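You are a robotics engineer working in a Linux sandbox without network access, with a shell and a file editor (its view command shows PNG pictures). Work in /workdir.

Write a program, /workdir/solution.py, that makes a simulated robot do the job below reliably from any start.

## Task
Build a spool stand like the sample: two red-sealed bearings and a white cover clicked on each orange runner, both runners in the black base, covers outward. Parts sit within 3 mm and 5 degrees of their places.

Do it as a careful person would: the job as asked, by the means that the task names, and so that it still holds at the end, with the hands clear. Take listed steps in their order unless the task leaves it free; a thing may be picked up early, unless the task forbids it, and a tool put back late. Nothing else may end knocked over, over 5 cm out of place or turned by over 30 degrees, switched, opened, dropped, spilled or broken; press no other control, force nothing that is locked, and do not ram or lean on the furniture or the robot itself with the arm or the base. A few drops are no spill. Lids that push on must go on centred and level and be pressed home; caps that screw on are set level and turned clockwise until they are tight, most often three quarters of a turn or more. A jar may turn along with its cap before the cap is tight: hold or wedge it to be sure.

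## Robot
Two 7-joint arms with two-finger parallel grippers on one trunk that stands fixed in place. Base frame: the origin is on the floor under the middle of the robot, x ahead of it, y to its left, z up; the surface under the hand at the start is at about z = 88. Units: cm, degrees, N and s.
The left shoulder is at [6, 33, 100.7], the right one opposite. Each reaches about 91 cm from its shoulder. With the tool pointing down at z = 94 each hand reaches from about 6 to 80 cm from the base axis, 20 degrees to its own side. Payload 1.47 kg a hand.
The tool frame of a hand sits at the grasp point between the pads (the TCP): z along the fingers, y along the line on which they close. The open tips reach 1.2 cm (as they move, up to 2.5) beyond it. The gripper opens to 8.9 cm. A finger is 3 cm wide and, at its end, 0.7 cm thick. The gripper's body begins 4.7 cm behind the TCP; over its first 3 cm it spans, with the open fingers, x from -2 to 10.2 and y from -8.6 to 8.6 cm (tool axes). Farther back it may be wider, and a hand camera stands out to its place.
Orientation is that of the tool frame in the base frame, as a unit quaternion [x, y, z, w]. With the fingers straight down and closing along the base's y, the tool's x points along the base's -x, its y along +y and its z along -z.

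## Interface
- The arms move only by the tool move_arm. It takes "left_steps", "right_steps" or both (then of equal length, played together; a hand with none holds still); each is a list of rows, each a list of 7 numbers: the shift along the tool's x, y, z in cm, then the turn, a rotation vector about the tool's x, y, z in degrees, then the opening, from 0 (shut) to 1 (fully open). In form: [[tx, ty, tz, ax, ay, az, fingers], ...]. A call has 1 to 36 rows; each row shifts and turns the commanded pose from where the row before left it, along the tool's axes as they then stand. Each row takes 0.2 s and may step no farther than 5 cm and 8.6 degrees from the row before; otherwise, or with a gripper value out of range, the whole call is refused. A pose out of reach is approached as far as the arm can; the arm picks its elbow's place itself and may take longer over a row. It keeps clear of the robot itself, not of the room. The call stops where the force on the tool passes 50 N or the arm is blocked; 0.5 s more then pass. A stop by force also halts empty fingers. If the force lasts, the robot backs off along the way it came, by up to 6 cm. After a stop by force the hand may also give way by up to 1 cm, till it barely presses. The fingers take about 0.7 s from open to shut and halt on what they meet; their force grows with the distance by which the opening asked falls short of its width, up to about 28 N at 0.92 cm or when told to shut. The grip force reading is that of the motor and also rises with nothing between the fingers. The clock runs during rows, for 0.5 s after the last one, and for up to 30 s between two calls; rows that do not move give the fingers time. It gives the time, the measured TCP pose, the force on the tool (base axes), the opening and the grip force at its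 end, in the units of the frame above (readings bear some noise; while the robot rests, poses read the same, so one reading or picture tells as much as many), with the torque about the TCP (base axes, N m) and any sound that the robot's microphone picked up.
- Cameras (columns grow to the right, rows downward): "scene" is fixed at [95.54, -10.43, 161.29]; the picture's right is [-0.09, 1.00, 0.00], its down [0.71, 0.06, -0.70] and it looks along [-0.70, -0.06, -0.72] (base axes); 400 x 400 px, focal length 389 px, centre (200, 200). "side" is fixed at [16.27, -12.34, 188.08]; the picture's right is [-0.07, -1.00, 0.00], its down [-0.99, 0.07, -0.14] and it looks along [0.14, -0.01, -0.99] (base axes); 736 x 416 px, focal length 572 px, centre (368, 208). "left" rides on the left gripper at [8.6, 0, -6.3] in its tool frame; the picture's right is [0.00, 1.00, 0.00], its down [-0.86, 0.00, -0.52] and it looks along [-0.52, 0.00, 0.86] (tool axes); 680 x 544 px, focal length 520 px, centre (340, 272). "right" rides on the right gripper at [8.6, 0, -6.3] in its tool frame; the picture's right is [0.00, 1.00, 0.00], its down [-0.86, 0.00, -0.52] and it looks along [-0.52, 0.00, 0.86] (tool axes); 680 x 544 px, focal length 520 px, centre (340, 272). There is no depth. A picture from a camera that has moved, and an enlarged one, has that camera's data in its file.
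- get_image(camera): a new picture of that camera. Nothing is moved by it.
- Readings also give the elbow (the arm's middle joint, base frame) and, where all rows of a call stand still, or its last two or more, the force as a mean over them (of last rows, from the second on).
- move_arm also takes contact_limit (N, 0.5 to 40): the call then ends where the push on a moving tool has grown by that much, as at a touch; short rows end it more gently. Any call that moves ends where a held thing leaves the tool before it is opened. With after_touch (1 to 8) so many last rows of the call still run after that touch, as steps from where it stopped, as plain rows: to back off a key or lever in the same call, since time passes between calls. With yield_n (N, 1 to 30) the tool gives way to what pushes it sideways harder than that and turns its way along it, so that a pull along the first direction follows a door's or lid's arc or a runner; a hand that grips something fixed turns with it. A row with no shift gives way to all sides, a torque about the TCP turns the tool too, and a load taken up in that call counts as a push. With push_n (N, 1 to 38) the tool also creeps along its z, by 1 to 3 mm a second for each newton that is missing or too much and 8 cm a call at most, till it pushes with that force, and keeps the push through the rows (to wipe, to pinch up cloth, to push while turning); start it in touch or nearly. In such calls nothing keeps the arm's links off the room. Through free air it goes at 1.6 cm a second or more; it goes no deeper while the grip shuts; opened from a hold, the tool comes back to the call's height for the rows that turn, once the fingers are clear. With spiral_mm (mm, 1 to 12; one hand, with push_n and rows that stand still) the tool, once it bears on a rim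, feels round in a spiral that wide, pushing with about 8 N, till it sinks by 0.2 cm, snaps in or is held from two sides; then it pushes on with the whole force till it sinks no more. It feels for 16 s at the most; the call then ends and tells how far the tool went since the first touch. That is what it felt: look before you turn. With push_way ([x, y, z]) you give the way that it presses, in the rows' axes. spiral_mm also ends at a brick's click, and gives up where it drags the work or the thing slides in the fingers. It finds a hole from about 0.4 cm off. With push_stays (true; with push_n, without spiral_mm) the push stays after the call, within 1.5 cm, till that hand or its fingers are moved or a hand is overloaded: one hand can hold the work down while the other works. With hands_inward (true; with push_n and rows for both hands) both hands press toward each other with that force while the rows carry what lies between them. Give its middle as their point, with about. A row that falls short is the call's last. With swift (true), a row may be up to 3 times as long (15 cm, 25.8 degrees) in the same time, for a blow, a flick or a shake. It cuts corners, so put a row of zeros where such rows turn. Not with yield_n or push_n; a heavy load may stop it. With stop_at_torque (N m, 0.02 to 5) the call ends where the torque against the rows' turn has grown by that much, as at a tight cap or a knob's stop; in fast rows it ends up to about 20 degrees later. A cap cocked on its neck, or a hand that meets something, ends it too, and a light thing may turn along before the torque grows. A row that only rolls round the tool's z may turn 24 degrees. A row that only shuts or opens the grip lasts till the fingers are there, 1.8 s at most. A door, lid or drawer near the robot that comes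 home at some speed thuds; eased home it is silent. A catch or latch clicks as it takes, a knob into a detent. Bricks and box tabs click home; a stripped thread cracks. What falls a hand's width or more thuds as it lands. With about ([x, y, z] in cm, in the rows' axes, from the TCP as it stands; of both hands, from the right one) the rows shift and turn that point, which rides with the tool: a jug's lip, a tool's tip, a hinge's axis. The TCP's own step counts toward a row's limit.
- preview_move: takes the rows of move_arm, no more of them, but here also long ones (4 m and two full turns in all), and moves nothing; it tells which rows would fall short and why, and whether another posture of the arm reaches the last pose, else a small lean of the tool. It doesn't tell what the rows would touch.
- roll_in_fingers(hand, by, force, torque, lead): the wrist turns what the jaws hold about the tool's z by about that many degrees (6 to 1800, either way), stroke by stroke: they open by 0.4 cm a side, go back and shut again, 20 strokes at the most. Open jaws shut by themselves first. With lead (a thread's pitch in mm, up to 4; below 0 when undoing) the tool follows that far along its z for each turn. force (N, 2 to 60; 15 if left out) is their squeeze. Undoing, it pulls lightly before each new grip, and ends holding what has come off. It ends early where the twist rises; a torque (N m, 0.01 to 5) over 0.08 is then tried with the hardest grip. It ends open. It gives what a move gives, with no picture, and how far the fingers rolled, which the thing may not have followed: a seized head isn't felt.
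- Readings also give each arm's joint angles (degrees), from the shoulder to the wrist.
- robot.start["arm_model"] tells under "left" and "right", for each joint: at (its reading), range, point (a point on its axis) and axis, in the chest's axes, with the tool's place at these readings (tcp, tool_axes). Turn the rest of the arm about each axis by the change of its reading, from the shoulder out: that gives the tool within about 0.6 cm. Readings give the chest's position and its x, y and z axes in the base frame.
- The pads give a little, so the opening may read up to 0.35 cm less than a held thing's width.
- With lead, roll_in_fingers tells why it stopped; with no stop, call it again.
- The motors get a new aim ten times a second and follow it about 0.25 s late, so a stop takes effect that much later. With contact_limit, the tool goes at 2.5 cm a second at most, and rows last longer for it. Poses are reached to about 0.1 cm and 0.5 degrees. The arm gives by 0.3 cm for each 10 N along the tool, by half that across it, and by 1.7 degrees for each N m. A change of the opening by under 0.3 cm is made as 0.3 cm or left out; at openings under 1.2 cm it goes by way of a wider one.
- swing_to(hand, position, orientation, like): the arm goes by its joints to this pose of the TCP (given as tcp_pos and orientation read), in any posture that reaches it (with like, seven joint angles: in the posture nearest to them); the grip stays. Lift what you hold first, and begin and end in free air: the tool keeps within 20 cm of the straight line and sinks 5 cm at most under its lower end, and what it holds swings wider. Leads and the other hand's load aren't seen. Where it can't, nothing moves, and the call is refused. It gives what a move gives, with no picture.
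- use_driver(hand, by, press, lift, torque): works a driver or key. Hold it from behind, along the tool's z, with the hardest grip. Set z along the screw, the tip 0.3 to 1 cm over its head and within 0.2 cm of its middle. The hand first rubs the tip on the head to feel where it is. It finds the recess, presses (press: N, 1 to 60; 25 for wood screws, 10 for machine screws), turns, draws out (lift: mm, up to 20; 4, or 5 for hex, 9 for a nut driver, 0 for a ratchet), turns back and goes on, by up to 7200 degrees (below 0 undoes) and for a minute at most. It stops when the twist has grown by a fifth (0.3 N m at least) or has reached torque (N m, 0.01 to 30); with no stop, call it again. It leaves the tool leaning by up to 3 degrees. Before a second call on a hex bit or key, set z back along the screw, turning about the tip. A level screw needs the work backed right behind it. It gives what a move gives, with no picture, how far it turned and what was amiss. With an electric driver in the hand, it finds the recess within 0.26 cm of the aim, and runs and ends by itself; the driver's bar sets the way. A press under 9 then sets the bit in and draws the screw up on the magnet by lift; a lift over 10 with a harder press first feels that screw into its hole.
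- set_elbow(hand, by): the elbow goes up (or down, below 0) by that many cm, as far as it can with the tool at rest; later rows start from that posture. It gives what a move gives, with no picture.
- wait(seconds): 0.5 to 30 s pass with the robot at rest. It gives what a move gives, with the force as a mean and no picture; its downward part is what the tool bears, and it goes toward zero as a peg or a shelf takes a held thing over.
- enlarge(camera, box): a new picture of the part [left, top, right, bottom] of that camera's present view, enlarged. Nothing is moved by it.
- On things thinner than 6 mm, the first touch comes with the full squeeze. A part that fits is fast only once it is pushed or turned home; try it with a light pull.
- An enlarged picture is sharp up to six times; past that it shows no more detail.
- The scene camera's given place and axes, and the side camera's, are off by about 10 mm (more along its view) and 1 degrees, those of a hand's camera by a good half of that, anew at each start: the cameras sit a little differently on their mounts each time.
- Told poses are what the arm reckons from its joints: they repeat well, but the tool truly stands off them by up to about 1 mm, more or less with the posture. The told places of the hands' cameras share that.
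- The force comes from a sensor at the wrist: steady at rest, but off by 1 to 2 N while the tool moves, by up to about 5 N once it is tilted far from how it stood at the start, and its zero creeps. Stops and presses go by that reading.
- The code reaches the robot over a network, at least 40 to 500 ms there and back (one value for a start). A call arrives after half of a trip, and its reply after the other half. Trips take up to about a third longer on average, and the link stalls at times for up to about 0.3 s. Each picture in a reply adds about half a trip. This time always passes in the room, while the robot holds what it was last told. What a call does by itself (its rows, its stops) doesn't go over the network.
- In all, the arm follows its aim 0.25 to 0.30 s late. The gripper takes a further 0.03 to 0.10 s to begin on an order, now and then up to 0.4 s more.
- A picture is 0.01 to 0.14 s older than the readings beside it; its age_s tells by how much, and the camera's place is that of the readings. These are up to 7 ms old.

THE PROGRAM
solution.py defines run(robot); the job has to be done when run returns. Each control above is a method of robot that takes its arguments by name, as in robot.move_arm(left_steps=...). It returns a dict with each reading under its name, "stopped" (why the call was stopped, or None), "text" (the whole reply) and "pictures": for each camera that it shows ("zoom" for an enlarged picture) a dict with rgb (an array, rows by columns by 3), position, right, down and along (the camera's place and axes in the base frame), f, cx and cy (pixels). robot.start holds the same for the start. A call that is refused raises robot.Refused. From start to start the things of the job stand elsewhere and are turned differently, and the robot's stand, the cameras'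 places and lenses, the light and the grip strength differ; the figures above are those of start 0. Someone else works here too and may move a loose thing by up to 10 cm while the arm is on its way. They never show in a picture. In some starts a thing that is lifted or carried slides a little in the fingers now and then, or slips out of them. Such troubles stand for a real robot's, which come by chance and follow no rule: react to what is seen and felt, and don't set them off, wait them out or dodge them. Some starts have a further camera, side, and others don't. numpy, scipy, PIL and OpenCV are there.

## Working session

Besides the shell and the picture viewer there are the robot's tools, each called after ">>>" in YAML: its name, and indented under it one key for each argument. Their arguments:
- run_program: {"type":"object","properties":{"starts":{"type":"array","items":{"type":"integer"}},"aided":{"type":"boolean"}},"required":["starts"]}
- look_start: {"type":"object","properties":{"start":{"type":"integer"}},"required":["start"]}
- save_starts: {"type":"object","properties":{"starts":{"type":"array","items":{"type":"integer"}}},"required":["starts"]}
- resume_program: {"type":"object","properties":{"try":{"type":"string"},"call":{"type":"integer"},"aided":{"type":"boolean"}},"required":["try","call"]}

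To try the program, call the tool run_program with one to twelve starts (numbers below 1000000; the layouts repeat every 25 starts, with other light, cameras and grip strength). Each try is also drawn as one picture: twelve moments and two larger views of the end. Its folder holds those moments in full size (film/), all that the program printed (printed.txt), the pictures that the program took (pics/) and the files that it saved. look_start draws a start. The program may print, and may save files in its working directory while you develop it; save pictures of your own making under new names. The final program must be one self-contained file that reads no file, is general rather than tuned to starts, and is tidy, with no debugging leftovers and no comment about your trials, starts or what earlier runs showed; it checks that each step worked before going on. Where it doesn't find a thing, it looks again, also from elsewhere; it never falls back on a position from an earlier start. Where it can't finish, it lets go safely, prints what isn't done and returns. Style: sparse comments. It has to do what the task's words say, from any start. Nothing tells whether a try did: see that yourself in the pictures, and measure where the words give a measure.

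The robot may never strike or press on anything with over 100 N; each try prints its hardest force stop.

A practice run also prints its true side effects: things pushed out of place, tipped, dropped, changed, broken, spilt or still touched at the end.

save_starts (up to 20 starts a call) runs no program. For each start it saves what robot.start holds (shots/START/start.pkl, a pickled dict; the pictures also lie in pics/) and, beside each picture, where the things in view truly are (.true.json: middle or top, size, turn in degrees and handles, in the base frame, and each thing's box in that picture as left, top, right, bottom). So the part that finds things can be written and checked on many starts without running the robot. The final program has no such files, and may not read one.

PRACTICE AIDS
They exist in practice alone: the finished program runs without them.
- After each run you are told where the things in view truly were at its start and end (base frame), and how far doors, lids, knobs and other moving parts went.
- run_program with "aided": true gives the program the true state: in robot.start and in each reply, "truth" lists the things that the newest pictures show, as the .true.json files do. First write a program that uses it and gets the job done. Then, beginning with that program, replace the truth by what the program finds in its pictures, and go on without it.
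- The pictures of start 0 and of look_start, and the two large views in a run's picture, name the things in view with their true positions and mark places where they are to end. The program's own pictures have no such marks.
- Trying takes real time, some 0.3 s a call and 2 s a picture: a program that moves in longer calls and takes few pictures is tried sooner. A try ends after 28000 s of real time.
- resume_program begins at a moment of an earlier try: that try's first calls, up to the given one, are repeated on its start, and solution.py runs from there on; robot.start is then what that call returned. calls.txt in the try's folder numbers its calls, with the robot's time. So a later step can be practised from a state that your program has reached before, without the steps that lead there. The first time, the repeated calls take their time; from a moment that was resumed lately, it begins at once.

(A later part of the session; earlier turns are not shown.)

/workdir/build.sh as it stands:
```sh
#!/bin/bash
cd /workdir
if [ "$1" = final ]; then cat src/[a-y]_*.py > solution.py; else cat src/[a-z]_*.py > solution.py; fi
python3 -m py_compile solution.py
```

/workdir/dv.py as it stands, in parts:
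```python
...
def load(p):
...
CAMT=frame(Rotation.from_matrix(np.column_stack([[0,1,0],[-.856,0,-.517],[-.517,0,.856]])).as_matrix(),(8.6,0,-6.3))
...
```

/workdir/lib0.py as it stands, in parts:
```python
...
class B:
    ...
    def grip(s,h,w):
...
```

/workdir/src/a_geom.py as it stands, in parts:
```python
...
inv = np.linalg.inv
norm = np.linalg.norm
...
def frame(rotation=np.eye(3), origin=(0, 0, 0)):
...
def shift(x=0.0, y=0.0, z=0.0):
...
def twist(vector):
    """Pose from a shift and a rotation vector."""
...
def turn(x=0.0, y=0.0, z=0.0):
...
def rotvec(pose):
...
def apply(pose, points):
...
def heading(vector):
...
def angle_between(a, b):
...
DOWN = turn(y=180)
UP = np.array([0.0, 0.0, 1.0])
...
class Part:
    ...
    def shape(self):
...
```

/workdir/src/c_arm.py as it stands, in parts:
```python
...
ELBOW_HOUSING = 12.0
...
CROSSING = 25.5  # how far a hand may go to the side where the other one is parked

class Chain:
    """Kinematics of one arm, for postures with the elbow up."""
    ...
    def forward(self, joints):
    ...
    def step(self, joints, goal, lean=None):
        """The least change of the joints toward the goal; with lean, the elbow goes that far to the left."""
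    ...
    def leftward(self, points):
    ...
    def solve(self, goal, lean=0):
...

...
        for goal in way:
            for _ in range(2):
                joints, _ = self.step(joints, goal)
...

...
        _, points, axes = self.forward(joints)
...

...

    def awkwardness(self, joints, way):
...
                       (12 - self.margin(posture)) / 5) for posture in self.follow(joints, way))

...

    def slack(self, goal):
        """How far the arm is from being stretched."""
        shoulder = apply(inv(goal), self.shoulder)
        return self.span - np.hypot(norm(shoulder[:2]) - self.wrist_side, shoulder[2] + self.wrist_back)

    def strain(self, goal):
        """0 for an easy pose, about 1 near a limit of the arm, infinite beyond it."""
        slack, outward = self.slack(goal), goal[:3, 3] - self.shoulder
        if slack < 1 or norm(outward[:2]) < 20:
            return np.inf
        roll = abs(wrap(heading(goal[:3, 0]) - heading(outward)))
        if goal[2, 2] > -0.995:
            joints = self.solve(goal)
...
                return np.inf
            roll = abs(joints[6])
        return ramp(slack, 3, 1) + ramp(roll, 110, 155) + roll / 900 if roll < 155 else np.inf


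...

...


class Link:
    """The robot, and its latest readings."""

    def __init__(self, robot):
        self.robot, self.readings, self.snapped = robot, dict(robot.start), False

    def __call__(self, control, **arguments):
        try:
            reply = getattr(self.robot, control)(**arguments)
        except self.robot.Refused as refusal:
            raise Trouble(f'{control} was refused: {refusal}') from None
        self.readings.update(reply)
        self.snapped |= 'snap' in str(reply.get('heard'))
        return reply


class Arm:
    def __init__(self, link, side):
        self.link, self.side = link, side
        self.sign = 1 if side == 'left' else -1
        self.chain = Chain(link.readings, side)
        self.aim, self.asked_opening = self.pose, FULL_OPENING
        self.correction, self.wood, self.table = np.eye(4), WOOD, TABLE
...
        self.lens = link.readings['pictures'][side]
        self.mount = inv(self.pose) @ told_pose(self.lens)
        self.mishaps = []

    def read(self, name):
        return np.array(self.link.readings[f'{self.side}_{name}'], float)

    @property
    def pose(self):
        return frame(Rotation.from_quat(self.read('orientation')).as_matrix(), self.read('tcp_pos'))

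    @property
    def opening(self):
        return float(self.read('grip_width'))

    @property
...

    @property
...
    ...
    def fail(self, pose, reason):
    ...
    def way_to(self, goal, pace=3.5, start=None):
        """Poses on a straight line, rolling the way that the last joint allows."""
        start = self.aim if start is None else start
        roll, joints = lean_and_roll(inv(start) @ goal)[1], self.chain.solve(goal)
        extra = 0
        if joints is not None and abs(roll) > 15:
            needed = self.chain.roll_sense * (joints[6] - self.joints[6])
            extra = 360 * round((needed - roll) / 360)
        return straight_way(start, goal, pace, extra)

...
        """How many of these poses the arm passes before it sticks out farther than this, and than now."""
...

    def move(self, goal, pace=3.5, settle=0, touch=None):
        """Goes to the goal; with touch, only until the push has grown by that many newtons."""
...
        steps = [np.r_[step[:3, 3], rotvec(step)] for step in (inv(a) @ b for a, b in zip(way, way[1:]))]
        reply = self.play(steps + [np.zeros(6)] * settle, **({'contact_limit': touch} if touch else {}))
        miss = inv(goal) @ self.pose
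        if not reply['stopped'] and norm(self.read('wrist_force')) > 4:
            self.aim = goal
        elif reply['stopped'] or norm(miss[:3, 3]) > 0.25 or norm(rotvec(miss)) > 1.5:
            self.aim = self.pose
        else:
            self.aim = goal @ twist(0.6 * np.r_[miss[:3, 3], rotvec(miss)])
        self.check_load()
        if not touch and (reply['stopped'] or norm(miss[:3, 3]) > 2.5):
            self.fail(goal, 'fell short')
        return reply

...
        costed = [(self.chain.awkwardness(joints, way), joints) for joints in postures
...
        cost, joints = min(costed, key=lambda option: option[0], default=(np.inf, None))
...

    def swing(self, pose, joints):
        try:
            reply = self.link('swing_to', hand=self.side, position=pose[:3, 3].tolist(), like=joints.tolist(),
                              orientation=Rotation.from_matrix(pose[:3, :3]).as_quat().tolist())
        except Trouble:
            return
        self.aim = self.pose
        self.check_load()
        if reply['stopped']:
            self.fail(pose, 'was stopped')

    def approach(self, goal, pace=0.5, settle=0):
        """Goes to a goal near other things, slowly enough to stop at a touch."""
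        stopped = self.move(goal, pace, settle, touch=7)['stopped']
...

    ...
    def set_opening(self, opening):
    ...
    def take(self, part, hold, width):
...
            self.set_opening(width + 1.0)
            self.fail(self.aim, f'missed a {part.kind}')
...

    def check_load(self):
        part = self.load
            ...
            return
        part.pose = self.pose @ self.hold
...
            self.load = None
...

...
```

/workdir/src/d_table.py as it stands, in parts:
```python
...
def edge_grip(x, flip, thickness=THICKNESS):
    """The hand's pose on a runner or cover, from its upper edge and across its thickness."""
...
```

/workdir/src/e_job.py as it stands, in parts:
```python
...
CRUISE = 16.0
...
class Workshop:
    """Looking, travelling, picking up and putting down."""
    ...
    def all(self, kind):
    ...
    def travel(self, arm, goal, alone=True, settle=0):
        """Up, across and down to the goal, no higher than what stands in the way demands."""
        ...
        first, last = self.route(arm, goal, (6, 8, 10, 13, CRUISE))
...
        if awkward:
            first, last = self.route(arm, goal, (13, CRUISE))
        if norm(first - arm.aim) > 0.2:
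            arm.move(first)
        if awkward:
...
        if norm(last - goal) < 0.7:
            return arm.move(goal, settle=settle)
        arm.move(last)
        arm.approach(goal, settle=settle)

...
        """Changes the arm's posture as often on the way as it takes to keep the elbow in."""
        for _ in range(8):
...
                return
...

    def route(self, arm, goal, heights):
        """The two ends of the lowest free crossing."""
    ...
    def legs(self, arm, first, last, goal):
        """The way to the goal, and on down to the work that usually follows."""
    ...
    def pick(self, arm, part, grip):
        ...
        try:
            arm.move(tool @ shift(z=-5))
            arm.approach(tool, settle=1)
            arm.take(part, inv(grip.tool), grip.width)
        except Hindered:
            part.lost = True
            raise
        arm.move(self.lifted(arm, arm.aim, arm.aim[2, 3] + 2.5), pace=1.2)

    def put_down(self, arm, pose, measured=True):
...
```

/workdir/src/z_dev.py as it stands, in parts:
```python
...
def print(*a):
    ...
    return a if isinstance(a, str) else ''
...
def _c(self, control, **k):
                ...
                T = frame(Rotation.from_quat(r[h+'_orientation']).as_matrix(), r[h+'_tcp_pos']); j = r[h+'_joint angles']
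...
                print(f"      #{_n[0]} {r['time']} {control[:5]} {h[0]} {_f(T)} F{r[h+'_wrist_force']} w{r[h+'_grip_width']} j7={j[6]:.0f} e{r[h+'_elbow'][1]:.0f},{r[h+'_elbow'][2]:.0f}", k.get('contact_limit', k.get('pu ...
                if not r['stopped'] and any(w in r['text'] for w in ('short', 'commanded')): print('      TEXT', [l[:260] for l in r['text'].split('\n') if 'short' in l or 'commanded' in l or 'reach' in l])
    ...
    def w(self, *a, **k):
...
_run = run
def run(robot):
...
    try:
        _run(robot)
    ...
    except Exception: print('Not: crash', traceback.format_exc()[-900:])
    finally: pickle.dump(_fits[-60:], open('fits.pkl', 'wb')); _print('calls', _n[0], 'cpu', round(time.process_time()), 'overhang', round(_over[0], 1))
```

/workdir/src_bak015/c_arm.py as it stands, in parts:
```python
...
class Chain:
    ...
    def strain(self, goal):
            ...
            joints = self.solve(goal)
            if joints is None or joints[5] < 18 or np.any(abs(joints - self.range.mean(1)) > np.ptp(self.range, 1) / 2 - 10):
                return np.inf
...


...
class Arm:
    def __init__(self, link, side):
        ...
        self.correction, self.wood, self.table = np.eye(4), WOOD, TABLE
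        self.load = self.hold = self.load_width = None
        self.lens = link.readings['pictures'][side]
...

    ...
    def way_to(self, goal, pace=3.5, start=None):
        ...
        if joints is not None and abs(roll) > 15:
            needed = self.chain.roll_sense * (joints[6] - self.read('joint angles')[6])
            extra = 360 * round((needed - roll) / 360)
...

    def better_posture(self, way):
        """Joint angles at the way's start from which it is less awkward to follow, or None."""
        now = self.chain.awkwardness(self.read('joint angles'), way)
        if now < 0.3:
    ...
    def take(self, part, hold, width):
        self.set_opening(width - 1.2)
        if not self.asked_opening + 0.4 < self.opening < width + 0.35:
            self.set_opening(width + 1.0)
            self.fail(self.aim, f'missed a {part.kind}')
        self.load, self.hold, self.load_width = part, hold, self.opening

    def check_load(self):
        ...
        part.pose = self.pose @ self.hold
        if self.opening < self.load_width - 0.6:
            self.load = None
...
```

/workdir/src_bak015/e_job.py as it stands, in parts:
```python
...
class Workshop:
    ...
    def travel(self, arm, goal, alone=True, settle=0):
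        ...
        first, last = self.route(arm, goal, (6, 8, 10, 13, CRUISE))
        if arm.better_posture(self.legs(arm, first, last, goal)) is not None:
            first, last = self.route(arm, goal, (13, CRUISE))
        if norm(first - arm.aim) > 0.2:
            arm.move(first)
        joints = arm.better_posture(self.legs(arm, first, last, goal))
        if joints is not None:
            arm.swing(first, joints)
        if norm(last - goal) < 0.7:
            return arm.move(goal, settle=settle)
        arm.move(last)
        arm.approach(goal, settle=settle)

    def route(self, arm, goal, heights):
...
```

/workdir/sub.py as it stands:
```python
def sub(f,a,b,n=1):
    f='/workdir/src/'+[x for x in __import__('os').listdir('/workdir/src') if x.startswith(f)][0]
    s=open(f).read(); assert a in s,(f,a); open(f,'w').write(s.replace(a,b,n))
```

```bash
cd /workdir; cat > e5.py <<'EOF'
from sub import sub
s=open('src/c_arm.py').read()
a=s.index("    def awkwardness(self, joints, way):"); b=s.index("    def slack(self, goal):")
s=s[:a]+'''    def follow(self, joints, way):
        """The postures in which the arm would pass these poses."""
        for goal in way:
            for _ in range(2):
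                joints, _ = self.step(joints, goal)
            yield joints

    def overhang(self, joints):
        """How far the elbow's housing or the wrist sticks out beyond the robot's own width."""
        _, points, axes = self.forward(joints)
        outermost = np.vstack([points[3] - ELBOW_HOUSING * axes[3], points[4:]])
        return abs(outermost[:, 1]).max() - abs(self.shoulder[1]) - ELBOW_HOUSING - 1

    def lean(self, joints):
        points = self.forward(joints)[1]
        return (points[3] - self.shoulder) @ self.leftward(points)

    def awkwardness(self, joints, way):
        """How far, at worst along the way, the arm sticks out sideways or a joint nears its limit."""
        return max(max(0, self.overhang(posture), (abs(self.lean(posture)) - 19) / 4, (abs(posture[2]) - 125) / 20,
                       (12 - self.play(posture)) / 5) for posture in self.follow(joints, way))

    def play(self, joints):
        """The least angle between a joint and its limit."""
        return (np.ptp(self.range, 1) / 2 - abs(joints - self.range.mean(1))).min()

'''+s[b:]
open('src/c_arm.py','w').write(s)
sub('c', "if joints is None or joints[5] < 18 or np.any(abs(joints - self.range.mean(1)) > np.ptp(self.range, 1) / 2 - 10):", "if joints is None or joints[5] < 18 or self.margin(joints) < 10 or self.overhang(joints) > 4:")
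sub('c', "self.play(posture)", "self.margin(posture)")
sub('c', "def play(self, joints):", "def margin(self, joints):")
sub('c', "CROSSING = 25.5", "MOST_OVERHANG = 2.0\nCROSSING = 25.5")
sub('c', """    @property
    def fingers(self):""", """    @property
    def joints(self):
        return self.read('joint angles')

    @property
    def fingers(self):""")
s=open('src/c_arm.py').read()
s=s.replace("self.read('joint angles')[6]","self.joints[6]").replace("self.chain.awkwardness(self.read('joint angles'), way)","self.chain.awkwardness(self.joints, way)")
open('src/c_arm.py','w').write(s)
sub('c', """    def move(self, goal, pace=3.5, settle=0, touch=None):
        \"\"\"Goes to the goal; with touch, only until the push has grown by that many newtons.\"\"\"
        way = self.way_to(goal, pace)
""", """    def passes(self, way, overhang):
        \"\"\"How many of these poses the arm passes before it sticks out farther than this, and than now.\"\"\"
        limit = max(overhang, self.chain.overhang(self.joints) + 0.3)
        postures = enumerate(self.chain.follow(self.joints, way))
        return next((count for count, joints in postures if self.chain.overhang(joints) > limit), len(way))

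    def move(self, goal, pace=3.5, settle=0, touch=None):
        \"\"\"Goes to the goal; with touch, only until the push has grown by that many newtons.\"\"\"
        way, outline = self.way_to(goal, pace), self.way_to(goal)
        if self.passes(outline, MOST_OVERHANG) < len(outline):
            if self.sign * self.chain.lean(self.joints) > 0:
                self.link('set_elbow', hand=self.side, by=20)
            if self.passes(outline, MOST_OVERHANG) < len(outline):
                self.fail(goal, 'has no room for its arm')
""")
s=open('src/c_arm.py').read()
a=s.index("    def better_posture(self, way):"); b=s.index("    def approach(self")
s=s[:a]+'''    def prepare_for(self, way):
        """Changes to a posture from which the way is less awkward to follow, if there is one."""
        now = self.chain.awkwardness(self.joints, way)
        postures = [self.chain.solve(way[0], lean) for lean in (6, 0, 11, 16, -6)] if now > AWKWARD else []
        costed = [(self.chain.awkwardness(joints, way), joints) for joints in postures
                  if joints is not None and abs(joints[6] - self.joints[6]) < 150
                  and self.chain.overhang(joints) < MOST_OVERHANG]
        cost, joints = min(costed, key=lambda option: option[0], default=(np.inf, None))
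        if cost < now - 0.25:
            self.swing(way[0], joints)

    def swing(self, pose, joints):
        try:
            reply = self.link('swing_to', hand=self.side, position=pose[:3, 3].tolist(), like=joints.tolist(),
                              orientation=Rotation.from_matrix(pose[:3, :3]).as_quat().tolist())
        except Trouble:
            return
        self.aim = self.pose
        self.check_load()
        if reply['stopped']:
            self.fail(pose, 'was stopped')

'''+s[b:]
open('src/c_arm.py','w').write(s)
sub('c', "MOST_OVERHANG = 2.0\n", "MOST_OVERHANG, AWKWARD = 2.0, 0.3\n")
sub('e', """        if arm.better_posture(self.legs(arm, first, last, goal)) is not None:
            first, last = self.route(arm, goal, (13, CRUISE))
        if norm(first - arm.aim) > 0.2:
            arm.move(first)
        joints = arm.better_posture(self.legs(arm, first, last, goal))
        if joints is not None:
            arm.swing(first, joints)
        if norm(last - goal) < 0.7:
            return arm.move(goal, settle=settle)
        arm.move(last)
        arm.approach(goal, settle=settle)
""", """        near = norm((goal - arm.aim)[:3, 3]) < 4 and norm(rotvec(inv(arm.aim) @ goal)) < 15
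        awkward = not near and arm.chain.awkwardness(arm.joints, self.legs(arm, first, last, goal)) > AWKWARD
        if awkward:
            first, last = self.route(arm, goal, (13, CRUISE))
        if norm(first - arm.aim) > 0.2:
            arm.move(first)
        if awkward:
            self.cross_in_stages(arm, last, goal)
        if norm(last - goal) < 0.7:
            return arm.move(goal, settle=settle)
        arm.move(last)
        arm.approach(goal, settle=settle)

    def cross_in_stages(self, arm, last, goal):
        \"\"\"Changes the arm's posture as often on the way as it takes to keep the elbow in.\"\"\"
        for _ in range(8):
            way, crossing = self.legs(arm, arm.aim, last, goal), arm.way_to(last, 4)
            arm.prepare_for(way)
            passed = arm.passes(way, AWKWARD)
            if passed == len(way) or len(crossing) <= 2:
                return
            arm.move(crossing[np.clip(passed - 2, 1, len(crossing) - 1)])
""")
# gripping askew parts
sub('c', """        self.set_opening(width - 1.2)
        if not self.asked_opening + 0.4 < self.opening < width + 0.35:
            self.set_opening(width + 1.0)
            self.fail(self.aim, f'missed a {part.kind}')
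        self.load, self.hold, self.load_width = part, hold, self.opening
""", """        self.set_opening(0 if part.askew else width - 1.2)
        if not self.grips or self.opening > width + 0.35:
            self.set_opening(width + 1.0)
            self.fail(self.aim, f'missed a {part.kind}')
        self.load, self.hold = part, squared(hold, part.shape) if part.fallen else hold
""")
sub('c', "if self.opening < self.load_width - 0.6:", "if not self.grips:")
sub('c', "self.load = self.hold = self.load_width = None", "self.load = self.hold = None")
sub('c', """    @property
    def joints(self):""", """    @property
    def grips(self):
        return self.opening > self.asked_opening + 0.45

    @property
    def joints(self):""")
sub('c', "class Link:", '''def squared(hold, shape):
    """The hold once the pads have turned a tilted part's nearest faces onto themselves."""
    axis = max(hold[:3, :3].T, key=lambda axis: abs(axis[1]))
    lean = np.cross(axis * np.sign(axis[1]), (0, 1, 0))
    rotation = cv2.Rodrigues(lean * np.arcsin(norm(lean)) / max(norm(lean), 1e-9))[0]
    centre = apply(hold, shape.centre)
    return frame(rotation, centre - rotation @ centre) @ hold


class Link:''')
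sub('e', """        arm.move(tool @ shift(z=-5))
        arm.approach(tool, settle=1)
        arm.take(part, inv(grip.tool), grip.width)
""", """        try:
            arm.move(tool @ shift(z=-5))
            arm.approach(tool, settle=1)
            arm.take(part, inv(grip.tool), grip.width)
        except Hindered:
            part.lost = True
            raise
""")
sub('z', "print(f\"      #{_n[0]}", "_over[0] = max(_over[0], _chains[h].overhang(np.array(j)) if h == 'right' else -99)\n                if any('leant' in a or 'touch' in a for a in ex): _print('LEANT', _n[0], ex)\n                print(f\"      #{_n[0]}")
sub('z', "_call = Link.__call__; _n = [0]", "_call = Link.__call__; _n = [0]; _over = [-99]; _chains = {}")
sub('z', "def run(robot):\n    try:", "def run(robot):\n    _chains.update(right=Chain(robot.start, 'right'), left=Chain(robot.start, 'left'))\n    try:")
sub('z', "'cpu', round(time.process_time())", "'cpu', round(time.process_time()), 'overhang', round(_over[0], 1)")
EOF
python3 e5.py && ./build.sh; cat > t12.py <<'EOF'
from dv import *
import types
st=pickle.load(open('shots/1/start.pkl','rb')); C=Chain(st,'right')
j=np.array([-50.2, 32.9, 84.9, 111.4, -40.2, 40.1, 9.3]); print('overhang at block',C.overhang(j), C.forward(j)[1])
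class Fake:
    Refused=RuntimeError
    def __init__(s,j): s.j=j; s.start=dict(st); s.start.update(s.read()); s.worst=-99
    def read(s):
        T=C.forward(s.j)[0]
        return {'right_tcp_pos':T[:3,3],'right_orientation':Rotation.from_matrix(T[:3,:3]).as_quat(),'right_joint angles':s.j,'stopped':None}
    def move_arm(s,right_steps,**k):
        T=C.forward(s.j)[0]
        for r in right_steps:
            T=T@twist(r[:6])
            for _ in range(4): s.j,_=C.step(s.j,T)
            s.worst=max(s.worst,C.overhang(s.j))
        print('  move',len(right_steps),T[:3,3],'over',round(C.overhang(s.j),1),'lean',round(C.lean(s.j),1)); return s.read()
    def swing_to(s,like,**k): s.j=np.array(like); print('  swing lean',round(C.lean(s.j),1)); return s.read()
    def set_elbow(s,**k): print('  set_elbow'); return s.read()
def case(start,lean,goal):
    j=C.solve(start,lean); f=Fake(j); w=Workshop(f); w.arms[1].mount=CAMT
    try: w.travel(w.arms[1],goal,alone=False)
    except Trouble as t: print(t)
    print('worst',f.worst)
T=shift(79.94,-4.23,101.01)@turn(z=-2.2)@turn(x=180)@turn(y=32); print(angle_between(T[:3,2],UP),T[:3,2])
case(T,0,shift(54,-7,101)@turn(z=59)@turn(z=-0)@turn(x=180)@turn(y=32))
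case(shift(30,-35,114)@turn(z=180)@DOWN,11,shift(55,-16,95.5)@turn(z=-155)@turn(x=45)@edge_grip(0.7,0)@shift(z=-8))
EOF
python3 t12.py
```

```text
overhang at block 4.57453821073468 [[  5.993 -33.001 100.69 ]
 [  5.993 -33.001 100.69 ]
 [ 16.179 -45.23  125.29 ]
 [ 20.448 -42.183 125.042]
 [ 46.838 -19.838 118.928]
 [ 46.838 -19.838 118.928]
 [ 54.527 -11.456 114.199]]
148.0 [ 0.53  -0.02  -0.848]
  move 8 [ 54.  -7. 101.] over -4.2 lean 0.8
worst -4.116774407933335
  swing lean 16.0
the right hand has no room for its arm
worst -99
```

```bash
cd /workdir; cat >> t12.py <<'EOF'
print('----')
goal=shift(55,-16,95.5)@turn(z=-155)@turn(x=45)@edge_grip(0.7,0)@shift(z=-8)
print(goal[:3,3],heading(goal[:3,0]))
for lean in (16,11,6,0,-6):
    j=C.solve(goal,lean); print(lean,j, None if j is None else round(C.overhang(j),1))
s=shift(30,-35,114)@turn(z=180)@DOWN
f=Fake(C.solve(s,16)); w=Workshop(f); a=w.arms[1]
way=w.legs(a,a.aim,goal,goal); print(len(way),np.round([C.overhang(j) for j in C.follow(a.joints,way)],1)); print(np.round([C.lean(j) for j in C.follow(a.joints,way)],1))
print(a.passes(way,.3))
EOF
python3 t12.py | sed -n '/----/,$p'
```

```text
----
[ 57.429 -22.865 104.657] -155.0
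16 None None
11 [ 37.346  46.62  -76.547  74.627  73.719 127.503 132.804] -8.7
6 [ 24.807  31.423 -45.802  76.444  55.018 112.713 139.184] -6.6
0 [ -6.487  24.603   0.102  78.446  37.973 101.479 148.05 ] 0.8
-6 [-38.172  30.429  44.62   80.067  21.01   94.011 158.735] 6.5
23 [-11.  -11.1 -11.1 -11.2 -11.3 -11.4 -11.4 -11.5 -11.6 -11.7 -11.3 -10.8  -9.3  -6.5  -1.4  -0.9   0.1   8.    8.2   8.5   8.5   8.4   8.4]
[16.  15.7 15.5 15.1 14.7 14.3 13.7 13.  12.3 11.4 10.4  9.1  7.5  5.3  0.9  0.3 -0.6 -8.5 -8.5 -8.7 -8.7 -8.6 -8.6]
17
```

```bash
cd /workdir; cat >> t12.py <<'EOF'
print('====')
for j,g in zip(C.follow(a.joints,way),way): print(np.round(j), round(C.lean(j),1), round(norm((C.forward(j)[0]-g)[:3,3]),2))
EOF
python3 t12.py | sed -n '/====/,$p'
```

```text
====
[-47. -49.  21. 123.  16. 103. -29.] 16.0 0.0
[-50. -47.  24. 122.  19. 103. -22.] 15.7 0.0
[-52. -44.  26. 121.  21. 104. -14.] 15.5 0.0
[-55. -42.  29. 119.  23. 104.  -7.] 15.1 0.0
[-58. -40.  32. 118.  25. 104.   1.] 14.7 0.0
[-61. -38.  35. 116.  27. 105.   9.] 14.3 0.0
[-63. -36.  38. 115.  29. 105.  17.] 13.7 0.0
[-66. -33.  42. 113.  31. 105.  25.] 13.0 0.0
[-69. -31.  45. 111.  32. 105.  33.] 12.3 0.0
[-72. -28.  49. 109.  33. 105.  42.] 11.4 0.0
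[-75. -25.  54. 108.  34. 104.  51.] 10.4 0.0
[-78. -21.  59. 106.  34. 103.  60.] 9.1 0.0
[-82. -17.  65. 104.  34. 102.  69.] 7.5 0.0
[-87. -12.  73. 102.  33. 100.  80.] 5.3 0.01
[-96.  -2.  88. 100.  27.  96.  94.] 0.9 0.18
[-97.  -1.  90.  99.  28.  95. 102.] 0.3 2.18
[-95.   1.  90.  98.  27.  93. 110.] -0.6 3.72
[-62.  25.  70.  94.  10.  90. 134.] -8.5 1.68
[-60.  27.  68.  91.  12.  90. 140.] -8.5 0.0
[-55.  30.  65.  88.  12.  91. 149.] -8.7 0.0
[-51.  33.  62.  84.  12.  91. 157.] -8.7 0.0
[-47.  36.  59.  81.  13.  92. 164.] -8.6 0.0
[-47.  36.  59.  81.  13.  92. 164.] -8.6 0.0
```

```bash
cd /workdir; cat > e6.py <<'EOF'
from sub import sub
s=open('src/c_arm.py').read()
a=s.index("    def awkwardness(self, joints, way):"); b=s.index("    def margin(self, joints):")
s=s[:a]+'''    def awkwardness(self, joints):
        """Above 0 where the arm sticks out sideways, nears a joint's limit or nears the shoulder's dead point."""
        liveness = np.hypot(np.sin(np.radians(joints[1])), np.cos(np.radians(joints[2])))
        return max(self.overhang(joints) - 0.3, (abs(self.lean(joints)) - 20) / 4, (abs(joints[2]) - 130) / 20,
                   (10 - self.margin(joints)) / 5, (0.4 - liveness) * 5, 0)

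    def prospect(self, joints, way):
        """The cost of following the way from this posture, and how many of its poses are passed at ease."""
        awkwardness = [self.awkwardness(posture) for posture in self.follow(joints, way)]
        easy = next((count for count, value in enumerate(awkwardness) if value > 0), len(way))
        return max(awkwardness) + 5 * (1 - easy / len(way)), easy

'''+s[b:]
a=s.index("    def passes(self, way, overhang):"); b=s.index("        steps = [np.r_[step[:3, 3], rotvec(step)]")
s=s[:a]+'''    def keeps_in(self, goal):
        limit = max(MOST_OVERHANG, self.chain.overhang(self.joints) + 0.3)
        return all(self.chain.overhang(joints) < limit for joints in self.chain.follow(self.joints, self.way_to(goal)))

    def move(self, goal, pace=3.5, settle=0, touch=None):
        """Goes to the goal; with touch, only until the push has grown by that many newtons."""
        if not self.keeps_in(goal):
            if self.sign * self.chain.lean(self.joints) > 0:
                self.link('set_elbow', hand=self.side, by=20)
            if not self.keeps_in(goal):
                self.fail(goal, 'has no room for its arm')
        way = self.way_to(goal, pace)
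'''+s[b:]
a=s.index("    def prepare_for(self, way):"); b=s.index("    def swing(self")
s=s[:a]+'''    def prepare_for(self, way):
        """Changes to a posture from which the way is easier to follow, if there is one."""
        now, _ = self.chain.prospect(self.joints, way)
        postures = [self.chain.solve(way[0], lean) for lean in (6, 0, 11, 16, -6)] if now else []
        costed = [(self.chain.prospect(joints, way)[0], joints) for joints in postures
                  if joints is not None and abs(joints[6] - self.joints[6]) < 150
                  and self.chain.overhang(joints) < MOST_OVERHANG]
        cost, joints = min(costed, key=lambda option: option[0], default=(np.inf, None))
        if cost < now - 0.25:
            self.swing(way[0], joints)

'''+s[b:]
s=s.replace("MOST_OVERHANG, AWKWARD = 2.0, 0.3","MOST_OVERHANG = 2.0")
open('src/c_arm.py','w').write(s)
sub('e', "arm.chain.awkwardness(arm.joints, self.legs(arm, first, last, goal)) > AWKWARD", "arm.chain.prospect(arm.joints, self.legs(arm, first, last, goal))[0] > 0")
sub('e', """            passed = arm.passes(way, AWKWARD)
            if passed == len(way) or len(crossing) <= 2:
                return
            arm.move(crossing[np.clip(passed - 2, 1, len(crossing) - 1)])
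""", """            cost, easy = arm.chain.prospect(arm.joints, way)
            if not cost or len(crossing) <= 2:
                return
            arm.move(crossing[np.clip(easy - 2, 2, len(crossing) - 1)])
""")
EOF
python3 e6.py && ./build.sh; sed -i '/^print(.----.)/,$d' t12.py; cat >> t12.py <<'EOF'
import io,contextlib
rng=np.random.default_rng(0); res=[]
def rnd():
    while True:
        k=rng.random()
        if k<0.2: return shift(30,-35,114)@turn(z=180)@DOWN
        if k<0.4: T=shift(rng.uniform(42,63),rng.uniform(-16,12),95.5)@turn(z=180*rng.integers(2)+rng.uniform(-45,45)); T=T@turn(x=45); T=T@edge_grip(0.7,180*rng.integers(2))@shift(z=-8)
        else: T=shift(rng.uniform(28,78),rng.uniform(-42,18),100)@turn(z=rng.uniform(0,360))@DOWN@turn(y=rng.choice([0,0,0,22,32,-22]))
        if T[1,2]>-0.3 and C.strain(T)<1.5 and C.solve(T) is not None: return T
f=Fake(C.solve(rnd())); w=Workshop(f); a=w.arms[1]; t0=time.time()
for i in range(300):
    g=rnd(); f.worst=-99; out=io.StringIO(); msg=''; j0=f.j.copy()
    with contextlib.redirect_stdout(out):
        try: w.travel(a,g,alone=False)
        except Trouble as t: msg=str(t)
    o=out.getvalue(); res.append((f.worst,o.count('swing'),o.count('move'),bool(msg)))
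    if msg or f.worst>2: print(i,msg,round(f.worst,1),np.round(j0),g[:3,3],g[:3,2],o.count('swing'),o.count('move'))
r=np.array(res,float); print(r.mean(0),r.max(0),(time.time()-t0)/300)
EOF
python3 t12.py
```

```text
overhang at block 4.57453821073468 [[  5.993 -33.001 100.69 ]
 [  5.993 -33.001 100.69 ]
 [ 16.179 -45.23  125.29 ]
 [ 20.448 -42.183 125.042]
 [ 46.838 -19.838 118.928]
 [ 46.838 -19.838 118.928]
 [ 54.527 -11.456 114.199]]
148.0 [ 0.53  -0.02  -0.848]
  move 8 [ 54.  -7. 101.] over -4.2 lean 0.8
worst -4.116774407933335
  swing lean 0.0
  move 14 [ 48.286 -26.91  107.771] over -0.4 lean -0.0
  swing lean 0.0
  move 7 [ 57.429 -22.865 104.657] over 0.2 lean 0.6
worst 0.19533051745190733
[-4.379  0.303  1.083  0.   ] [1.297 2.    4.    0.   ] 0.07382963260014852
```

```bash
cd /workdir; for d in runs/016_*; do echo -n "${d:14} "; grep "FORCED fastened" -A40 $d/log.txt | grep -m3 "FORCED\|sight\|sits" | sed 's/ d\[.*\] s/ s/; s/  */ /g' | tr '\n' '|' | cut -c1-230; echo; done; grep -c "turn_over" runs/016_*/log.txt | grep -v ":0"
```

```text
1001 FORCED fastened runner(63.05,-0.03,95.54 y179.9 t44.9)| fit#268 sight (62.17,-4.76,92.36 y-170.6 t109.4) s0.87 n369| fit#271 sight (62.15,-4.75,92.38 y-170.7 t109.5) s0.93 n299|

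1002 
1003 FORCED fastened runner(53.34,9.32,90.51 y162.9 t0.0)| fit#318 sight (53.35,9.24,88.04 y167.6 t0.6) s0.96 n272| fit#318 sight (53.35,9.22,88.02 y167.6 t0.0) s0.98 n275|

1004 FORCED fastened runner(59.46,-9.68,90.98 y-90.0 t90.2)| fit#285 sight (60.33,-9.80,88.08 y90.0 t0.0) s1.00 n502| fit#295 sight (60.51,-9.74,88.26 y89.9 t0.0) s0.70 n381|

1005 FORCED fastened runner(64.22,-17.51,89.49 y-125.7 t90.4)| fit#291 sight (64.99,-18.00,88.12 y54.3 t0.0) s0.77 n415| sits slot 2 True s0.90 n262 d[ 0.09 -0.05 -0. ]1.1|

1006 FORCED fastened runner(49.27,-7.05,89.58 y156.3 t90.3)| fit#250 sight (48.97,-7.90,88.04 y156.1 t0.0) s0.80 n437| sits slot 1 True s0.87 n250 d[ 0.01 0.01 -0.01]0.4|

1007 FORCED fastened runner(52.96,-8.02,90.50 y-106.6 t0.4)| fit#349 sight (52.99,-8.06,88.05 y-103.4 t1.0) s0.95 n279| fit#349 sight (53.03,-8.04,88.07 y-103.6 t0.0) s0.96 n284|

1008 FORCED fastened runner(51.72,-3.82,90.55 y-100.6 t0.2)| fit#372 sight (51.86,-4.04,88.08 y-92.9 t0.8) s0.97 n281| fit#372 sight (51.89,-4.02,88.09 y-93.0 t0.0) s0.96 n278|

1009 
1010 FORCED fastened runner(54.06,-11.94,95.50 y-179.8 t45.0)| fit#295 sight (54.25,-21.15,90.52 y-175.5 t173.3) s0.89 n163| fit#298 sight (54.32,-21.15,90.60 y-175.4 t173.3) s0.86 n140|
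```

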